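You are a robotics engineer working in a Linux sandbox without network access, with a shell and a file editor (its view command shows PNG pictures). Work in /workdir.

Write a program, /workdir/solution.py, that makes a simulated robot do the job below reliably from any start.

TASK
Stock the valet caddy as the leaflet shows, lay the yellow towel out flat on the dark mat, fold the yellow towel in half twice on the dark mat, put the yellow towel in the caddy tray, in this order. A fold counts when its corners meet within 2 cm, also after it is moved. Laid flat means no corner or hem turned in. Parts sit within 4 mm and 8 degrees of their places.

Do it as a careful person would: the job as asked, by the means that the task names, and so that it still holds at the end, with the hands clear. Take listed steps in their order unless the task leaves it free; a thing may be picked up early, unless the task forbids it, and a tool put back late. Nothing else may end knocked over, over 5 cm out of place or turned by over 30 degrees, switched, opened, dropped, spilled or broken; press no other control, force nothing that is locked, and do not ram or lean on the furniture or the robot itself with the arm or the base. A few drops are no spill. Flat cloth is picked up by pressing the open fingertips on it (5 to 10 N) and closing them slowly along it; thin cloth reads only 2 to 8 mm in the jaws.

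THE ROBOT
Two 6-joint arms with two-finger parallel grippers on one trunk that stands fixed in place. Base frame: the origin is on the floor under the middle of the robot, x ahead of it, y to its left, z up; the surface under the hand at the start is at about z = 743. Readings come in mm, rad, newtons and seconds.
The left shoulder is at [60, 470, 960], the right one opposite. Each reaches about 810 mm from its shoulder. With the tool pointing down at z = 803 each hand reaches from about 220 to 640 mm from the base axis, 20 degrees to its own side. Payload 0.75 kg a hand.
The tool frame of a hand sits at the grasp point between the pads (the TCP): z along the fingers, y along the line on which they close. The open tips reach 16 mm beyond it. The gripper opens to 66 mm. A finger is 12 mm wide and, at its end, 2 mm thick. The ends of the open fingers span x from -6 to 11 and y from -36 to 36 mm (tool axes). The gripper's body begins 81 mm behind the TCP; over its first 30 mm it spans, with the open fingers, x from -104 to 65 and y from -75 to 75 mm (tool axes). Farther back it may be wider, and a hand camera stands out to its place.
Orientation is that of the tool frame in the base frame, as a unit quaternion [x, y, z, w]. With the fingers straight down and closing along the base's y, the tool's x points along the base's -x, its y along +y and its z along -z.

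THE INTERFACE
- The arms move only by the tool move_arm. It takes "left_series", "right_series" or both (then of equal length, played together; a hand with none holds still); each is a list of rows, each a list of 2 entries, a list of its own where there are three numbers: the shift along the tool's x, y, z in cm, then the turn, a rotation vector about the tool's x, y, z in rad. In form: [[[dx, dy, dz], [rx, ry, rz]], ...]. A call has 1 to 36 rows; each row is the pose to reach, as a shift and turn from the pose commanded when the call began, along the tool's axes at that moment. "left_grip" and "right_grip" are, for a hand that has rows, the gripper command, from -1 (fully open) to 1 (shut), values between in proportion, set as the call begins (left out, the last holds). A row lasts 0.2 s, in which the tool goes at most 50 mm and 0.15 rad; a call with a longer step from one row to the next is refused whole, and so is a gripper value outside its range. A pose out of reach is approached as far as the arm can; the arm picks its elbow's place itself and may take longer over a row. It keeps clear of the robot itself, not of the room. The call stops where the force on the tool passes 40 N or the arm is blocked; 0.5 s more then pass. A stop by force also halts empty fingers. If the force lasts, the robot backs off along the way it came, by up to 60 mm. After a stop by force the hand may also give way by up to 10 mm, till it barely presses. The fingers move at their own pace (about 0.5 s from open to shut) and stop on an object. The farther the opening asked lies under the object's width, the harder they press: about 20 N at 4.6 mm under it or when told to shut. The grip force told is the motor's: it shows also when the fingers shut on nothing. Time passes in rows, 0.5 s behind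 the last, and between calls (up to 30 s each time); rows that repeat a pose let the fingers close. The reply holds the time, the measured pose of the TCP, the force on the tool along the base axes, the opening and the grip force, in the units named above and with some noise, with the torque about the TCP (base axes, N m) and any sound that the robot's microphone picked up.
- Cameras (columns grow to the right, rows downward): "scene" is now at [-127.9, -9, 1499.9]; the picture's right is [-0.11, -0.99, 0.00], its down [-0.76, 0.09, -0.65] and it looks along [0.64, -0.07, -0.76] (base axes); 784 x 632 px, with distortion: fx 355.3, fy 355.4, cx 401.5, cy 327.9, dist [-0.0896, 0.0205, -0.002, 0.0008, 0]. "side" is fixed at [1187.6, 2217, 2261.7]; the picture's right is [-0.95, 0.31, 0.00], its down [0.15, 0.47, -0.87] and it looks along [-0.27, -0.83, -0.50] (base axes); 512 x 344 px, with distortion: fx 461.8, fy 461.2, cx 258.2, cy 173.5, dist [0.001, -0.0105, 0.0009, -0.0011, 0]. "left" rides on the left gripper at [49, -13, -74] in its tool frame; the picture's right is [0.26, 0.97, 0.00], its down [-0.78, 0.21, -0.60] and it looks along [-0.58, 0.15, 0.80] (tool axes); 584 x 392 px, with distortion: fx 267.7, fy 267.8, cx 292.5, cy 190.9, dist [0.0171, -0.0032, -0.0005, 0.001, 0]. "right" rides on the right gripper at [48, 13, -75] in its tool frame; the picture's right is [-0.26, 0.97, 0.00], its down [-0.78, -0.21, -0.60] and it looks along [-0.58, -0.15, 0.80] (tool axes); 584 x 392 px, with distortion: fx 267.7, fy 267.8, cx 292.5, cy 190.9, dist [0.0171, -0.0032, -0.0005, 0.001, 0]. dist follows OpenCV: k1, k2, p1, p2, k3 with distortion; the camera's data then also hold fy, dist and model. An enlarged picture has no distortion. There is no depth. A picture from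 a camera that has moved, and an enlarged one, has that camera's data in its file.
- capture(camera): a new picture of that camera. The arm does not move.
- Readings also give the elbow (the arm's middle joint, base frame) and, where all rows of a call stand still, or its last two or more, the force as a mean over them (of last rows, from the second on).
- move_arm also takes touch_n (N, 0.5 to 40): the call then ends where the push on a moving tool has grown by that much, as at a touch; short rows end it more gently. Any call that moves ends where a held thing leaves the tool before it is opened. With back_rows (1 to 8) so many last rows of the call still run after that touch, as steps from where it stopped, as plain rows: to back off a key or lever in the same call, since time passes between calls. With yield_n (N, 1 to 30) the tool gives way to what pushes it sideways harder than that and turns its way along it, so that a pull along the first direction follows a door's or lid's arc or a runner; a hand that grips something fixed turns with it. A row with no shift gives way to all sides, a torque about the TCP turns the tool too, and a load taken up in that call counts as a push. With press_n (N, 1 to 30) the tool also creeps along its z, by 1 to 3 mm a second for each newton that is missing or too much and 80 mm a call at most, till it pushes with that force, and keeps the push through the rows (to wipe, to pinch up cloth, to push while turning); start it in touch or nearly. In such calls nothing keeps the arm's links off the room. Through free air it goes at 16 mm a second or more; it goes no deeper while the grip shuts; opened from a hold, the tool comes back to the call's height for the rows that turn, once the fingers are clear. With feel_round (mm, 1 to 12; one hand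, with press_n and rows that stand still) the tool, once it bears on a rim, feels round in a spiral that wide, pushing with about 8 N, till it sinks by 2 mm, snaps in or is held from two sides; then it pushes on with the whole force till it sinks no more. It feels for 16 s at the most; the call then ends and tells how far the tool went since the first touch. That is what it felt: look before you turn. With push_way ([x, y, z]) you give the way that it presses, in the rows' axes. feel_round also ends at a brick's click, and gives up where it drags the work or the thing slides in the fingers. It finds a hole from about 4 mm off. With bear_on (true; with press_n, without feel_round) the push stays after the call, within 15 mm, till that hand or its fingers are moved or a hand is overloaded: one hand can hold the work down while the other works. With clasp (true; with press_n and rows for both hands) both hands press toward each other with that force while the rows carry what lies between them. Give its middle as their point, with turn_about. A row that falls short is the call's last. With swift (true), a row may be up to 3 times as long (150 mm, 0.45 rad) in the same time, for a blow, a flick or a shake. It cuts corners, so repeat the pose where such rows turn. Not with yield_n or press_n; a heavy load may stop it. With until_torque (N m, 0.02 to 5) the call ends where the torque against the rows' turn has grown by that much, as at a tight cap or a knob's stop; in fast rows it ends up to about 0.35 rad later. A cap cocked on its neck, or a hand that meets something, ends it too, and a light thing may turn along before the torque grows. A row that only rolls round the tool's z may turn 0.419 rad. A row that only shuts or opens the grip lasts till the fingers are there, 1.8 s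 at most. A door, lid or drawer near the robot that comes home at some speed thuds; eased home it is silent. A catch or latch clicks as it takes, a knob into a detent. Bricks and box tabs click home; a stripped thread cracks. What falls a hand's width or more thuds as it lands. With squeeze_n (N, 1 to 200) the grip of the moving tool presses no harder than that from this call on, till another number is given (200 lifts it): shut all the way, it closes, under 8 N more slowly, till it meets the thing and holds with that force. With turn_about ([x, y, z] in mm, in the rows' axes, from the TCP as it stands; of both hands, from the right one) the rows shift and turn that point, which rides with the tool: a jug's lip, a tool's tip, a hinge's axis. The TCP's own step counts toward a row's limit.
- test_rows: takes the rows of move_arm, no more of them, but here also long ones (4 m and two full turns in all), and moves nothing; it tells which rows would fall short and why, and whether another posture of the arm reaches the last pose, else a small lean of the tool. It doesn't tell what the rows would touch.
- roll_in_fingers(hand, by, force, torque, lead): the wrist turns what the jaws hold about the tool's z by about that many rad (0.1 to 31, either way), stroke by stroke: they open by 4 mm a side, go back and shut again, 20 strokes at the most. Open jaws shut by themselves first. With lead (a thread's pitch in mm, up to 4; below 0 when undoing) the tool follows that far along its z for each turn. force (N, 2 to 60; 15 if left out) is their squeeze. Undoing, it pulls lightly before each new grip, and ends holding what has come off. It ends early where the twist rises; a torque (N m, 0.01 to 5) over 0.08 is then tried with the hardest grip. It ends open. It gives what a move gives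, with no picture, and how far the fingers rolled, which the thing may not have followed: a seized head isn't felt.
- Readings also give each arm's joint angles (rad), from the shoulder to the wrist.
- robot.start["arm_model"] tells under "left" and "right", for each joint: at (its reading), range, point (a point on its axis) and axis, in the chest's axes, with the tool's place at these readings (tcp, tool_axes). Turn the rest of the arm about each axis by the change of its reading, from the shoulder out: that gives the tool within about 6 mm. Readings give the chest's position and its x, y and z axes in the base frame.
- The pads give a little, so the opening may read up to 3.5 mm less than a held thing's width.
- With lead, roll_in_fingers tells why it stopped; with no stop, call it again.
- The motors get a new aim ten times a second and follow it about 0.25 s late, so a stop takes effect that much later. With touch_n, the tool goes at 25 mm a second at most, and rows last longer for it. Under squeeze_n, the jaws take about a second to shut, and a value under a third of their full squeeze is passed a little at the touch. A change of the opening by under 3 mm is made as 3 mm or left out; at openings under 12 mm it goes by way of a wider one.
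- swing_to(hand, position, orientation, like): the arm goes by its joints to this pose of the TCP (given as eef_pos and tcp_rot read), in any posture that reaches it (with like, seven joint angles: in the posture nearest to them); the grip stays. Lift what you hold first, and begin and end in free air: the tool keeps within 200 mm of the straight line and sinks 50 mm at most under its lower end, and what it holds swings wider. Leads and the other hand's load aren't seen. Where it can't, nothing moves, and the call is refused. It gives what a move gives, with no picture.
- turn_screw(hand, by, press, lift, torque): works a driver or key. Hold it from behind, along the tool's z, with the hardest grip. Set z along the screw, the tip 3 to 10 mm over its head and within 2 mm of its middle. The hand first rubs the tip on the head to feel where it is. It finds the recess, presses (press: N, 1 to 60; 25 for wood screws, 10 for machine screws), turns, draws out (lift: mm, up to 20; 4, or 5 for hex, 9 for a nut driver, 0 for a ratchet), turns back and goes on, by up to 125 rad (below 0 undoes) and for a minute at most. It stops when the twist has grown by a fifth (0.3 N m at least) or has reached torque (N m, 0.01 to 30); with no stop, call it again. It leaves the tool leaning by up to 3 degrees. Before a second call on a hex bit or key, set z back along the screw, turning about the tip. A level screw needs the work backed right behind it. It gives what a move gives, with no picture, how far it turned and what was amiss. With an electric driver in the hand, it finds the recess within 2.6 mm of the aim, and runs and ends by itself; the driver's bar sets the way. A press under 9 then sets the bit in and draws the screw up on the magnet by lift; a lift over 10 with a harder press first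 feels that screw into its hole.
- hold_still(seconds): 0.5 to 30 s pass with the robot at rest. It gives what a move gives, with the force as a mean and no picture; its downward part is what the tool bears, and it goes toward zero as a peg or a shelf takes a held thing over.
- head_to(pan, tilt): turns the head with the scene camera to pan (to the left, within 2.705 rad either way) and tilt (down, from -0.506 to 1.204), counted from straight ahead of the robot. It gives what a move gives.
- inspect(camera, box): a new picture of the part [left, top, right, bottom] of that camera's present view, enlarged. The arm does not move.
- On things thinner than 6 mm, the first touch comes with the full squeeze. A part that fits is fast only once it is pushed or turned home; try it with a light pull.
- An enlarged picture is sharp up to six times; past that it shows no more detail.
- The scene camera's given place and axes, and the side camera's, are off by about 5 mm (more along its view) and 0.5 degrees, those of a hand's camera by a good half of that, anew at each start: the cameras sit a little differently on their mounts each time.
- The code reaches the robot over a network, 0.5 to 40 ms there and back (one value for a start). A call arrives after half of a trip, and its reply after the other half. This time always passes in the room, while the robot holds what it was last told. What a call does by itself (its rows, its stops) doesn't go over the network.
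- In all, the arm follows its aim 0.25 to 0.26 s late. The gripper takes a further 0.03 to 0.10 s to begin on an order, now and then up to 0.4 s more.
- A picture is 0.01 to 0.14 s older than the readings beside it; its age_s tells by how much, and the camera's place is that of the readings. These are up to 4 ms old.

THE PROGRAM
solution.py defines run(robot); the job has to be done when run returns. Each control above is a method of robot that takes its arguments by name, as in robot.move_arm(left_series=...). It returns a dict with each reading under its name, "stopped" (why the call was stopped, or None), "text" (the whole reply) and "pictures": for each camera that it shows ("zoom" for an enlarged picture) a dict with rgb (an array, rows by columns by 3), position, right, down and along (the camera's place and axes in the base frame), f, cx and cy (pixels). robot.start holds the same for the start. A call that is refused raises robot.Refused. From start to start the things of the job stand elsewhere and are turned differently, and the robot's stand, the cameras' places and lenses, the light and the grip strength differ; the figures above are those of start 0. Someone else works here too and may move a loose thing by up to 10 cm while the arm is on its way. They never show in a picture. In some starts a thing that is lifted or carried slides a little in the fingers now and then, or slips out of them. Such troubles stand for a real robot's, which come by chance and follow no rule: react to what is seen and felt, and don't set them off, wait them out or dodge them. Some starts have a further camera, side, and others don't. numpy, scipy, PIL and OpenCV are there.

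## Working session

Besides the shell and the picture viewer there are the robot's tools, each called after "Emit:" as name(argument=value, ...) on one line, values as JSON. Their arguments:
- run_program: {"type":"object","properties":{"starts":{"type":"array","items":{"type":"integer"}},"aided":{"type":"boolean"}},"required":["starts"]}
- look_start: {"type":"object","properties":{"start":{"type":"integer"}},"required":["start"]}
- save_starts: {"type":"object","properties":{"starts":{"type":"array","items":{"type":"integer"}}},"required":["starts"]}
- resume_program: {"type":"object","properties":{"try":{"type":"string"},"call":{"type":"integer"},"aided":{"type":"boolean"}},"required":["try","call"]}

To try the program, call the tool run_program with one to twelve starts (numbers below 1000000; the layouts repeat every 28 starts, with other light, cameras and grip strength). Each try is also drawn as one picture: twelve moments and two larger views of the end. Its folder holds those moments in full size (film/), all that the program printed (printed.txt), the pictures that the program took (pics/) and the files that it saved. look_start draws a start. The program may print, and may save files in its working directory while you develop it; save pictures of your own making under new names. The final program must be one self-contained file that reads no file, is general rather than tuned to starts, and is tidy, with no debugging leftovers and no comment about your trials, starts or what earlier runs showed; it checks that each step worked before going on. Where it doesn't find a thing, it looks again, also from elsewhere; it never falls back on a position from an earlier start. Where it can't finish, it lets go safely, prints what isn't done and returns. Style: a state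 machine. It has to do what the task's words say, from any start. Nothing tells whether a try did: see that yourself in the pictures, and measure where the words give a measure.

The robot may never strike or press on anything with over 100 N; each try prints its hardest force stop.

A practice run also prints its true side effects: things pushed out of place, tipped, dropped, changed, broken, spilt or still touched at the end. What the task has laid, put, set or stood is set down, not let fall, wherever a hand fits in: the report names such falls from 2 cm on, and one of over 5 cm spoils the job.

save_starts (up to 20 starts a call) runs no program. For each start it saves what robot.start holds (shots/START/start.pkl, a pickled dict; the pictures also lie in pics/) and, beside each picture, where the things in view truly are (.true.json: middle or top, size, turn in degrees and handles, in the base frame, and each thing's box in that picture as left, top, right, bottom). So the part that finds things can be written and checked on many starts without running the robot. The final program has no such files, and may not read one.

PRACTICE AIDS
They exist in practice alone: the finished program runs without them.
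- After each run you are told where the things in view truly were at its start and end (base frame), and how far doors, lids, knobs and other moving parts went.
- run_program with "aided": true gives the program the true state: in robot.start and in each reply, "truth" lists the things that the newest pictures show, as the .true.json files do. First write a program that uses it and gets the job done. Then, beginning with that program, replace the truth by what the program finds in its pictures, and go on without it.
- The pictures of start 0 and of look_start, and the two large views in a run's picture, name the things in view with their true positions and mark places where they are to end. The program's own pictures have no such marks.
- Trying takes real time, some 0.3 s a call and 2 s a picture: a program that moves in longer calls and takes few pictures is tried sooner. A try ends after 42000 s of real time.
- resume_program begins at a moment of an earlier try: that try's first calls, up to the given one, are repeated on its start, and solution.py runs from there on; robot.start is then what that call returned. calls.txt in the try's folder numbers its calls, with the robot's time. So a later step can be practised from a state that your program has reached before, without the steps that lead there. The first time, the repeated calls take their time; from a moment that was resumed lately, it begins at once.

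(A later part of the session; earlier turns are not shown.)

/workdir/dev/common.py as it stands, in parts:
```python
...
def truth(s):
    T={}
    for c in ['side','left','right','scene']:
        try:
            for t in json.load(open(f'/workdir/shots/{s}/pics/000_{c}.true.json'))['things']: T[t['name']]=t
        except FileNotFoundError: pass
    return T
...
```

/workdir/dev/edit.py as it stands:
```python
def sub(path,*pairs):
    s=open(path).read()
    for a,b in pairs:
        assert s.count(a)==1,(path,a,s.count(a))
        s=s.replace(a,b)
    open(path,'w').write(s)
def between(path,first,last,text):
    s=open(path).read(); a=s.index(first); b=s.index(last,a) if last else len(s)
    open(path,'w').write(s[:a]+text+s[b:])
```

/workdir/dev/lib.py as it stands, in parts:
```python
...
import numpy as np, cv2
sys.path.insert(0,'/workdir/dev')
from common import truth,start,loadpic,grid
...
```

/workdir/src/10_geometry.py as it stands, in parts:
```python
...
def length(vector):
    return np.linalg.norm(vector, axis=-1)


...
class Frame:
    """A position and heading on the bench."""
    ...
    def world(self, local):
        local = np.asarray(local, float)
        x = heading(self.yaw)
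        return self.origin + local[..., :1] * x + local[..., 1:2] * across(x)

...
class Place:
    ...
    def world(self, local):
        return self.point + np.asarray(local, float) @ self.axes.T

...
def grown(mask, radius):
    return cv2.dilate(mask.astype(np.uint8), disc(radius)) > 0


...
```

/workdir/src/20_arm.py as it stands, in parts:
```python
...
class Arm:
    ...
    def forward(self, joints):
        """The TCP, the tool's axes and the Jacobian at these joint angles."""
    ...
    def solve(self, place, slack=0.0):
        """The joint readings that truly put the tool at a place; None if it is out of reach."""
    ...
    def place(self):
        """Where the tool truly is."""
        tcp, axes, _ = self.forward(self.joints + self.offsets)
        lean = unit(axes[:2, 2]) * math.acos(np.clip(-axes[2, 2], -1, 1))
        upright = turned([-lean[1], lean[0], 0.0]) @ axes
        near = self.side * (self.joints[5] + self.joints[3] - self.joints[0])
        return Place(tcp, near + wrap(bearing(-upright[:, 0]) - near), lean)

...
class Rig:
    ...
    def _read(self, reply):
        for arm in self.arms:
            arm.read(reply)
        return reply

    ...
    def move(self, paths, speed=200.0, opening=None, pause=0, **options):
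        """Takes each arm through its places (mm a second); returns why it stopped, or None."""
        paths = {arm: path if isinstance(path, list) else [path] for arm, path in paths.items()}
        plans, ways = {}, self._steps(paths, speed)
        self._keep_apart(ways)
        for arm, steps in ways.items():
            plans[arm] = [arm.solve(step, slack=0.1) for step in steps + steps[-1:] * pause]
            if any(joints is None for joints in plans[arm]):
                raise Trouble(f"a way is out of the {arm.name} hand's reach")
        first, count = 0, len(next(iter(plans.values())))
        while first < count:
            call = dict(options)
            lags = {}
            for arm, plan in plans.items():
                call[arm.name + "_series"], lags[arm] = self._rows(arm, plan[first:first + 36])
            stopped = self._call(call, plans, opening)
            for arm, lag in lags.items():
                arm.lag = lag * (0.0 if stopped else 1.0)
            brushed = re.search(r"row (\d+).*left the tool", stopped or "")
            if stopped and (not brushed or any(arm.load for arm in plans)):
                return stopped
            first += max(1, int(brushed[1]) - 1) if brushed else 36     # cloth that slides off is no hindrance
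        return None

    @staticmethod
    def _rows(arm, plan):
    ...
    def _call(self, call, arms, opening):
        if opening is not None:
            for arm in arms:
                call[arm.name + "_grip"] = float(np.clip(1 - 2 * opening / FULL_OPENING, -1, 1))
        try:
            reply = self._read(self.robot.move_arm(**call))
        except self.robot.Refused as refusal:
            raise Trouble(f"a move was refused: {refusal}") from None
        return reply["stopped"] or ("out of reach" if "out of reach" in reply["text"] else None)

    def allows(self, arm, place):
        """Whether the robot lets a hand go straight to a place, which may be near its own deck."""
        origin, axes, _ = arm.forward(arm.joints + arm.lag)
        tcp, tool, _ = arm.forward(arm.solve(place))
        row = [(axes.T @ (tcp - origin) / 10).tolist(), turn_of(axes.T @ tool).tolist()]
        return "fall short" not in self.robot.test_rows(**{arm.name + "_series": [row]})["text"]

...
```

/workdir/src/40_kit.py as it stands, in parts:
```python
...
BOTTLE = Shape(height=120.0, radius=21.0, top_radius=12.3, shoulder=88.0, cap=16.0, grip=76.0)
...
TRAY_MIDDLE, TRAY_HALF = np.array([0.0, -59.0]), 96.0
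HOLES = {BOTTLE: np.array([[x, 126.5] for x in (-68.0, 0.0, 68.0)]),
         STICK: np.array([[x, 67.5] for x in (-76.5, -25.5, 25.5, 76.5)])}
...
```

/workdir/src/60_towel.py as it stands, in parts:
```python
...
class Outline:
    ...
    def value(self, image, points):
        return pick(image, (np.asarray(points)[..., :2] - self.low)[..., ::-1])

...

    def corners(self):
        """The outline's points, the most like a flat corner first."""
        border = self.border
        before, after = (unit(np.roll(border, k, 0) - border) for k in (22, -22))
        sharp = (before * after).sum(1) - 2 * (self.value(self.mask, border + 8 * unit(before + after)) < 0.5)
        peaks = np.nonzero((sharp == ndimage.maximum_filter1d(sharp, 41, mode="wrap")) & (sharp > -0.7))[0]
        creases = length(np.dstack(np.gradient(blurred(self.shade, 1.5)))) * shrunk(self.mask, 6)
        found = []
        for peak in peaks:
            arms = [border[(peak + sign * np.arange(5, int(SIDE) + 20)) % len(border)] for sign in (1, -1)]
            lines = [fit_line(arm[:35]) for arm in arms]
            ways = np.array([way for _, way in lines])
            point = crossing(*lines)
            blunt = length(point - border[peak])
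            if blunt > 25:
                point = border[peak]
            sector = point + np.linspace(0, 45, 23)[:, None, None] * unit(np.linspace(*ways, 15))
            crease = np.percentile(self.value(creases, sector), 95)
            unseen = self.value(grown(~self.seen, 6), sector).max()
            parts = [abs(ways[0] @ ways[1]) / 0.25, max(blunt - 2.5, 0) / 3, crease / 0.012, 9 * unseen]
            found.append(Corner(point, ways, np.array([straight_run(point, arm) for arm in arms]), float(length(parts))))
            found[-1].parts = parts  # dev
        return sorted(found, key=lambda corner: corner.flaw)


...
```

View /workdir/view/a.png

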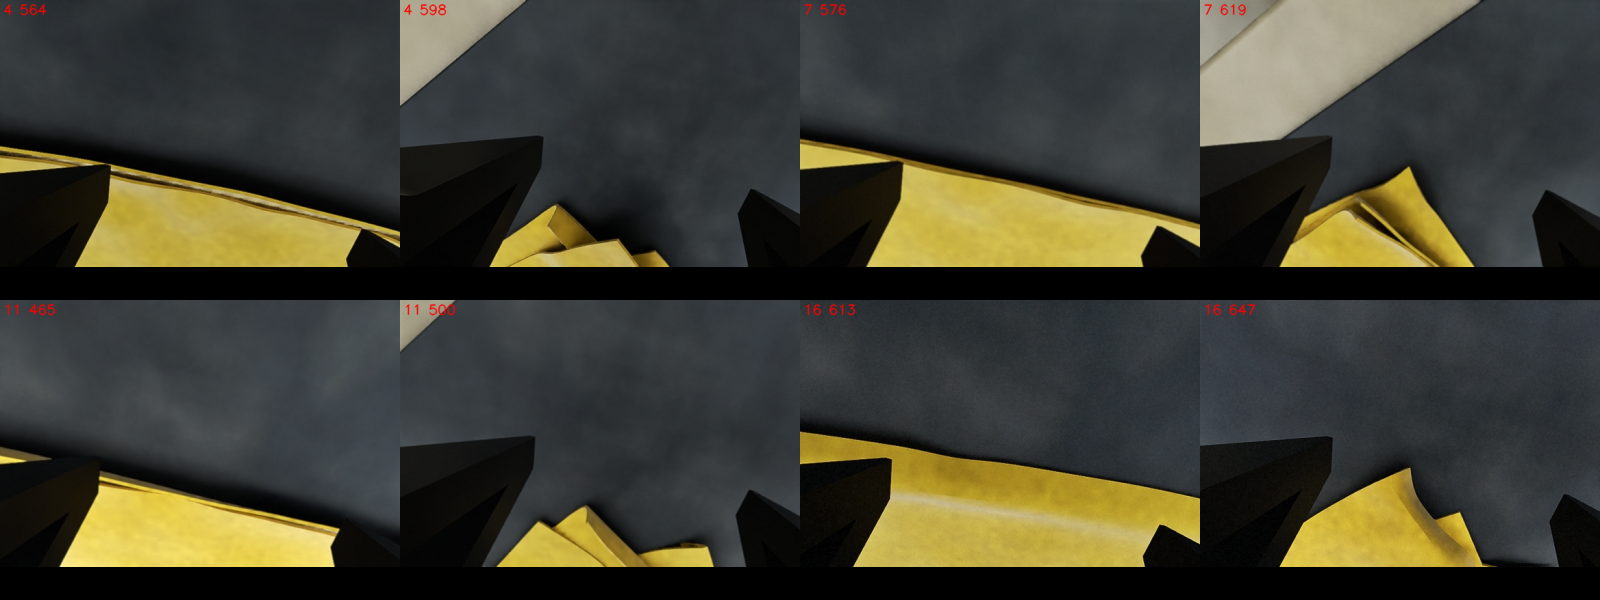

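```bash
cd /workdir && for s in 11 16 4 7; do echo "=== $s"; awk '/TOWEL scan/{last=$0} /== FOLD_ONCE/{print last; p=1} /== FOLD_AGAIN/{p=0} p' runs/044_start$s/log.txt | grep -v "down\|SAVED\|stretch" | cut -c1-230; done
```

```text
=== 11
[426 686s 1498r] TOWEL scan [[574.0,154.0,747.0],[566.0,-150.0,752.0],[277.0,-156.0,744.0],[278.0,157.0,744.0]] open 0.96 top 756.00 {}
[426 686s 1498r] == FOLD_ONCE
[426 686s 1498r] quad [[572.1,154.2],[264.1,162.5],[263.3,-158.9],[572.6,-161.5]]
[432 697s 1521r]   pressed [420.5,134.1,745.4] [-11.3,10.6,10.9]
[433 701s 1550r]   pinched [422.7,132.1,745.8] 2.50
[441 713s 1618r]   pressed [418.9,-137.9,744.6] [-4.2,-4.2,11.3]
[442 717s 1646r]   pinched [418.4,-137.1,744.7] 2.20
[450 729s 1731r] TOWEL hangf1 [[247.0,91.0,782.0],[550.0,79.0,773.0],[576.0,69.0,769.0],[264.0,86.0,762.0]] open 0.09 top 923.00 {}
[450 729s 1731r] 277.32 279.04
[451 734s 1776r] 279.72 279.04
[461 751s 1814r] TOWEL fold1 [[241.0,-6.0,748.0],[545.0,-1.0,762.0],[573.0,3.0,755.0],[258.0,9.0,756.0]] open 0.51 top 762.00 {}
[461 751s 1814r] FOLD1 [304.0,332.0,24.0,29.0,287.0,315.0]
[461 751s 1814r] measures [402.5,-64.3] 0.01 [16.0,-0.9,4.1,-5.2] rag 17.01 area 0.54
=== 16
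[576 938s 2538r] TOWEL scan [[572.0,173.0,744.0],[570.0,-128.0,755.0],[261.0,-135.0,746.0],[269.0,175.0,753.0]] open 0.94 top 757.00 {}
[576 938s 2538r] == FOLD_ONCE
[576 938s 2538r] quad [[562.2,180.0],[256.2,181.8],[251.2,-137.0],[549.3,-136.9]]
[582 949s 2564r]   pressed [409.9,158.5,744.7] [-7.7,6.1,11.3]
[583 953s 2590r]   pinched [413.3,156.9,744.9] 2.30
[591 964s 2663r]   pressed [399.9,-114.5,744.8] [-6.9,-8.1,11.0]
[592 968s 2687r]   pinched [401.4,-110.9,744.7] 2.30
[600 980s 2774r] TOWEL hangf1 [[248.0,90.0,773.0],[555.0,81.0,754.0],[580.0,71.0,785.0],[268.0,85.0,775.0]] open 0.09 top 924.00 {}
[600 980s 2774r] 275.91 278.04
[601 985s 2810r] 278.17 278.04
[609 999s 2841r] TOWEL fold1 [[244.0,1.0,747.0],[549.0,21.0,756.0],[575.0,-5.0,748.0],[269.0,-6.0,755.0]] open 0.52 top 759.00 {}
[609 999s 2841r] FOLD1 [306.0,331.0,27.0,38.0,281.0,306.0]
[609 999s 2841r] measures [397.2,-65.2] 0.01 [21.1,-14.1,5.6,7.7] rag 23.27 area 0.54
=== 4
[527 864s 2132r] TOWEL scan [[571.0,86.0,747.0],[564.0,-225.0,744.0],[270.0,-231.0,744.0],[273.0,82.0,744.0]] open 0.96 top 757.00 {}
[527 864s 2132r] == FOLD_ONCE
[527 864s 2132r] quad [[570.3,84.0],[262.3,85.7],[263.2,-236.1],[569.3,-239.6]]
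[533 876s 2155r]   pressed [417.5,63.8,744.5] [-4.7,5.0,9.9]
[534 879s 2178r]   pinched [416.3,61.4,744.3] 2.50
[542 891s 2251r]   pressed [417.8,-215.1,745.0] [-4.6,-4.3,12.7]
[543 895s 2276r]   pinched [417.3,-213.6,745.1] 2.20
[551 907s 2356r] TOWEL hangf1 [[265.0,67.0,770.0],[569.0,49.0,790.0],[573.0,32.0,772.0],[259.0,59.0,777.0]] open 0.10 top 924.00 {}
[551 907s 2356r] 275.79 280.19
[552 912s 2404r] 279.19 280.19
[560 927s 2440r] TOWEL fold1 [[256.0,-41.0,766.0],[558.0,-40.0,745.0],[563.0,-25.0,755.0],[248.0,-44.0,756.0]] open 0.49 top 766.00 {}
[560 927s 2440r] FOLD1 [303.0,308.0,13.0,19.0,310.0,316.0]
[560 927s 2440r] measures [410.2,-103.8] 0.07 [8.9,-0.1,1.9,-6.8] rag 12.03 area 0.53
=== 7
[539 885s 2301r] TOWEL scan [[617.0,87.0,754.0],[622.0,-227.0,746.0],[316.0,-229.0,744.0],[325.0,83.0,744.0]] open 0.97 top 756.00 {}
[539 885s 2301r] == FOLD_ONCE
[539 885s 2301r] quad [[620.9,84.0],[311.1,84.0],[317.3,-236.4],[621.1,-234.9]]
[545 897s 2318r]   pressed [466.5,61.8,745.9] [1.9,-1.3,13.0]
[546 898s 2325r]   pressed [466.2,61.9,746.0] [4.9,-4.2,9.9]
[547 902s 2351r]   pinched [464.0,60.8,745.5] 2.40
[555 912s 2411r]   pressed [470.0,-213.9,744.6] [-0.2,-1.3,11.7]
[556 916s 2435r]   pinched [467.2,-211.8,744.7] 2.20
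[563 928s 2517r] TOWEL hangf1 [[302.0,75.0,776.0],[613.0,66.0,775.0],[616.0,52.0,771.0],[303.0,59.0,777.0]] open 0.10 top 924.00 {}
[563 928s 2517r] 277.02 277.58
[564 933s 2560r] 276.66 277.58
[572 947s 2594r] TOWEL fold1 [[296.0,-32.0,762.0],[608.0,-14.0,750.0],[613.0,-16.0,751.0],[297.0,-32.0,754.0]] open 0.50 top 762.00 {}
[572 947s 2594r] FOLD1 [313.0,318.0,8.0,5.0,312.0,316.0]
[572 947s 2594r] measures [451.0,-98.4] 0.03 [2.95,-0.51,0.33,-3.14] rag 8.95 area 0.53
```

```bash
cd /workdir && cp -r src src_044 && cat > /tmp/e.py <<'EOF'
import sys; sys.path.insert(0,'/workdir/dev')
from edit import *
sub('src/20_arm.py',
('''            first += max(1, int(brushed[1]) - 1) if brushed else 36     # cloth that slides off is no hindrance
        return None
''','''            first += max(1, int(brushed[1]) - 1) if brushed else 36     # cloth that slides off is no hindrance
        short = any(length(arm.place.point - path[-1].point) > 25 for arm, path in paths.items())
        return "a hand fell short" if short else None
'''),
('''            reply = self._read(self.robot.move_arm(**call))
''','''            return self._read(self.robot.move_arm(**call))["stopped"]
'''),
('''        return reply["stopped"] or ("out of reach" if "out of reach" in reply["text"] else None)
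''',''),
('''        tcp, tool, _ = arm.forward(arm.solve(place))
''','''        joints = arm.solve(place, slack=0.1)
        if joints is None:
            return False
        tcp, tool, _ = arm.forward(joints)
'''))
sub('src/60_towel.py',
('''    def corners(self):
        """The outline's points''','''    def corner_near(self, guess, ways):
        """The corner near a guess from which two edges run along these ways; None if it is not seen."""
        ways = np.array(ways)
        local = (self.border[self.value(grown(~self.seen, 4), self.border) < 0.5] - guess) @ ways.T
        local = local[length(local) < 100]
        if len(local) < 30:
            return None
        offsets = local - local[local.sum(1).argmin()]
        edges = [(along > 8) & (along < 45) & (out < along) for out, along in (offsets.T, offsets.T[::-1])]
        if min(edge.sum() for edge in edges) < 6:
            return None
        return guess + [np.median(local[edge, axis]) for axis, edge in enumerate(edges)] @ ways

    def corners(self):
        """The outline's points'''))
EOF
python3 /tmp/e.py; grep -h "out of reach" runs/044_start*/log.txt | cut -c1-330 | head -12; python3 - <<'EOF'
import sys; sys.path.insert(0,'/workdir/dev')
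from lib import *
for s in range(28):
    T=truth(s); c=T['valet caddy']; m=[v for k,v in T.items() if 'mat' in k][0]
    F=Frame(np.array(c['centre'][:2]),math.radians(c['yaw'])); B=F.world(HOLES[BOTTLE]); tr=F.world(TRAY_MIDDLE)
    print(s,m['centre'][:2],'caddy',c['centre'][:2],c['yaw'],'tray',tr.round(),'dist',round(length(tr-[60,-470])),'bottle max y-mat',round(B[:,1].max()-m['centre'][1]),'x',round(B[B[:,1].argmax(),0]))
EOF
```

```text
[526 855s 2389r]    ! move_arm left hand out of reach, approached as far as the arm can: row 20 (row 20: the arm would meet the robot's body; short by 9.0 mm and 0.017 rad)
[526 855s 2389r] TROUBLE a move ended early: out of reach
[392 621s 1104r]    ! move_arm right hand out of reach, approached as far as the arm can: row 1 (row 1: the arm would meet the robot's body; short by 7.0 mm and 0.0 rad)
[393 621s 1109r]    ! move_arm right hand out of reach, approached as far as the arm can: row 1 (row 1: the arm would meet the robot's body; short by 0.0 mm and 0.0 rad)
[394 622s 1114r]    ! move_arm right hand out of reach, approached as far as the arm can: row 1 (row 1: the arm would meet the robot's body; short by 0.0 mm and 0.0 rad)
[395 623s 1121r]    ! move_arm right hand out of reach, approached as far as the arm can: row 1 (row 1: the arm would meet the robot's body; short by 0.0 mm and 0.0 rad)
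[396 624s 1128r]    ! move_arm right hand out of reach, approached as far as the arm can: row 1 (row 1: the arm would meet the robot's body; short by 0.0 mm and 0.0 rad)
[397 625s 1137r]    ! move_arm right hand out of reach, approached as far as the arm can: row 3 (row 3: the arm would meet the robot's body; short by 1.0 mm and 0.0 rad)
[477 763s 1885r]    ! move_arm right hand out of reach, approached as far as the arm can: row 5 (row 5: joint 2 at its end (1 is at the shoulder); short by 4.0 mm and 0.0 rad)
[684 1136s 3628r]    ! move_arm left hand out of reach, approached as far as the arm can: row 20 (row 20: the arm would meet the robot's body; short by 6.0 mm and 0.017 rad)
[684 1136s 3628r] TROUBLE a move ended early: out of reach
[462 735s 1514r]    ! move_arm left hand out of reach, approached as far as the arm can: row 1 (row 1: the arm would meet the robot's body; short by 6.0 mm and 0.0 rad)Traceback (most recent call last):
  File "<stdin>", line 6, in <module>
KeyError: 'centre'
```

```bash
cd /workdir && python3 - <<'EOF'
import sys; sys.path.insert(0,'/workdir/dev')
from lib import *
T=truth(0)
for k,v in T.items(): print(k,{a:b for a,b in v.items() if a not in('name','box')})
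EOF
```

```text
valet caddy {'centre': [484.0, -532.0, 760.0], 'size': [204.0, 322.0, 40.0], 'yaw': 27.0, 'tilt': 0, 'foot_top_z': [740.0, 780.0]}
glass cleaner bottle {'centre': [378.0, 299.0, 800.0], 'size': [42.0, 42.0, 120.0], 'yaw': 156.0, 'tilt': 0, 'foot_top_z': [740.0, 860.0]}
wax bottle {'centre': [512.0, 391.0, 800.0], 'size': [42.0, 42.0, 120.0], 'yaw': -160.0, 'tilt': 0, 'foot_top_z': [740.0, 860.0]}
wheel cleaner bottle {'centre': [388.0, 218.0, 800.0], 'size': [42.0, 42.0, 120.0], 'yaw': -94.0, 'tilt': 0, 'foot_top_z': [740.0, 860.0]}
touch-up paint stick {'centre': [352.0, 128.0, 782.0], 'size': [25.0, 25.0, 85.0], 'yaw': 45.0, 'tilt': 0, 'foot_top_z': [740.0, 825.0]}
lacquer stick {'centre': [385.0, 359.0, 782.0], 'size': [25.0, 25.0, 85.0], 'yaw': -57.0, 'tilt': 0, 'foot_top_z': [740.0, 825.0]}
door seal stick {'centre': [309.0, 306.0, 782.0], 'size': [25.0, 25.0, 85.0], 'yaw': 166.0, 'tilt': 0, 'foot_top_z': [740.0, 825.0]}
lock oil stick {'centre': [405.0, 160.0, 782.0], 'size': [25.0, 25.0, 85.0], 'yaw': -21.0, 'tilt': 0, 'foot_top_z': [740.0, 825.0]}
yellow towel {'centre': [598.0, 225.0, 760.0], 'corners': [[533.0, 294.0, 757.0], [453.0, 243.0, 741.0], [629.0, 139.0, 747.0], [700.0, 210.0, 757.0]], 'top_z': 803.0, 'own_corners': [[612.0, 260.0, 741.0], [672.0, 174.0, 741.0], [700.0, 210.0, 757.0], [453.0, 243.0, 741.0]], 'lies_open': 0.25}
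dark mat {'top': [485.0, -110.0, 743.0], 'size': [416.0, 396.0], 'yaw': -90.0}
caddy tray {'top': [511.0, -585.0, 744.0], 'size': [192.0, 192.0], 'yaw': 27.0}
```

```bash
cd /workdir && python3 - <<'EOF'
import sys; sys.path.insert(0,'/workdir/dev')
from lib import *
out=[]
for s in range(28):
    T=truth(s); c=T['valet caddy']; m=T['dark mat']['top']
    F=Frame(np.array(c['centre'][:2]),math.radians(c['yaw'])); B=F.world(HOLES[BOTTLE]); tr=F.world(TRAY_MIDDLE)
    print(s,m[:2],'caddy',c['centre'][:2],c['yaw'],'tray',tr.round(),'dist',round(length(tr-[60,-470])),'bottle y-mat',round(B[:,1].max()-m[1]),'x',round(B[B[:,1].argmax(),0]))
    out.append((m[:2],c['centre'][:2],math.radians(c['yaw'])))
pickle.dump(out,open('/workdir/dev/layouts.pkl','wb'))
for s in (112,140,113,141): T=truth(s); print(s,s%28,T['valet caddy']['centre'],T['valet caddy']['yaw'],T['dark mat']['top'],T['yellow towel']['centre'])
EOF
```

```text
0 [485.0, -110.0] caddy [484.0, -532.0] 27.0 tray [ 511. -585.] dist 465 bottle y-mat -278 x 487
1 [435.0, -60.0] caddy [439.0, -522.0] 40.0 tray [ 477. -567.] dist 428 bottle y-mat -321 x 410
2 [485.0, -110.0] caddy [498.0, -536.0] -1.0 tray [ 497. -595.] dist 454 bottle y-mat -298 x 432
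3 [385.0, -10.0] caddy [388.0, -419.0] -96.0 tray [ 329. -413.] dist 275 bottle y-mat -355 x 521
4 [435.0, -110.0] caddy [420.0, -564.0] -47.0 tray [ 377. -604.] dist 344 bottle y-mat -318 x 466
5 [485.0, -160.0] caddy [531.0, -583.0] -31.0 tray [ 501. -634.] dist 470 bottle y-mat -280 x 538
6 [435.0, 40.0] caddy [467.0, -399.0] -69.0 tray [ 412. -420.] dist 355 bottle y-mat -330 x 561
7 [485.0, -110.0] caddy [491.0, -479.0] -83.0 tray [ 432. -486.] dist 373 bottle y-mat -286 x 608
8 [435.0, -60.0] caddy [418.0, -484.0] 16.0 tray [ 434. -541.] dist 381 bottle y-mat -284 x 448
9 [435.0, 40.0] caddy [474.0, -373.0] -56.0 tray [ 425. -406.] dist 371 bottle y-mat -286 x 541
10 [435.0, -60.0] caddy [502.0, -479.0] -169.0 tray [ 491. -421.] dist 434 bottle y-mat -530 x 593
11 [435.0, 40.0] caddy [420.0, -424.0] 2.0 tray [ 422. -483.] dist 362 bottle y-mat -335 x 484
12 [435.0, -60.0] caddy [402.0, -473.0] -39.0 tray [ 365. -519.] dist 309 bottle y-mat -272 x 429
13 [435.0, -60.0] caddy [350.0, -482.0] 6.0 tray [ 356. -541.] dist 304 bottle y-mat -289 x 404
14 [435.0, -60.0] caddy [414.0, -460.0] -73.0 tray [ 358. -477.] dist 298 bottle y-mat -298 x 515
15 [435.0, -60.0] caddy [440.0, -464.0] 68.0 tray [ 495. -486.] dist 435 bottle y-mat -294 x 348
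16 [435.0, 40.0] caddy [397.0, -395.0] 7.0 tray [ 404. -454.] dist 345 bottle y-mat -301 x 449
17 [435.0, -60.0] caddy [453.0, -480.0] -100.0 tray [ 395. -470.] dist 335 bottle y-mat -375 x 589
18 [435.0, -110.0] caddy [405.0, -509.0] 16.0 tray [ 421. -566.] dist 374 bottle y-mat -259 x 435
19 [435.0, -10.0] caddy [394.0, -407.0] 88.0 tray [ 453. -409.] dist 398 bottle y-mat -325 x 270
20 [485.0, -110.0] caddy [442.0, -457.0] -96.0 tray [ 383. -451.] dist 324 bottle y-mat -293 x 575
21 [435.0, -60.0] caddy [417.0, -451.0] -87.0 tray [ 358. -454.] dist 299 bottle y-mat -316 x 540
22 [385.0, 40.0] caddy [368.0, -381.0] 96.0 tray [ 427. -375.] dist 379 bottle y-mat -367 x 235
23 [435.0, 40.0] caddy [476.0, -385.0] 20.0 tray [ 496. -440.] dist 437 bottle y-mat -283 x 497
24 [485.0, -110.0] caddy [471.0, -518.0] -72.0 tray [ 415. -536.] dist 361 bottle y-mat -304 x 570
25 [435.0, 40.0] caddy [513.0, -365.0] -12.0 tray [ 501. -423.] dist 443 bottle y-mat -267 x 473
26 [435.0, 40.0] caddy [473.0, -358.0] 165.0 tray [ 488. -301.] dist 460 bottle y-mat -503 x 375
27 [435.0, -110.0] caddy [501.0, -549.0] 26.0 tray [ 527. -602.] dist 485 bottle y-mat -295 x 507
112 0 [484.0, -532.0, 760.0] 27.0 [485.0, -110.0, 743.0] [598.0, 225.0, 760.0]
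140 0 [484.0, -532.0, 760.0] 27.0 [485.0, -110.0, 743.0] [598.0, 225.0, 760.0]
113 1 [439.0, -522.0, 760.0] 40.0 [435.0, -60.0, 743.0] [555.0, 270.0, 762.0]
141 1 [439.0, -522.0, 760.0] 40.0 [435.0, -60.0, 743.0] [555.0, 270.0, 762.0]
```

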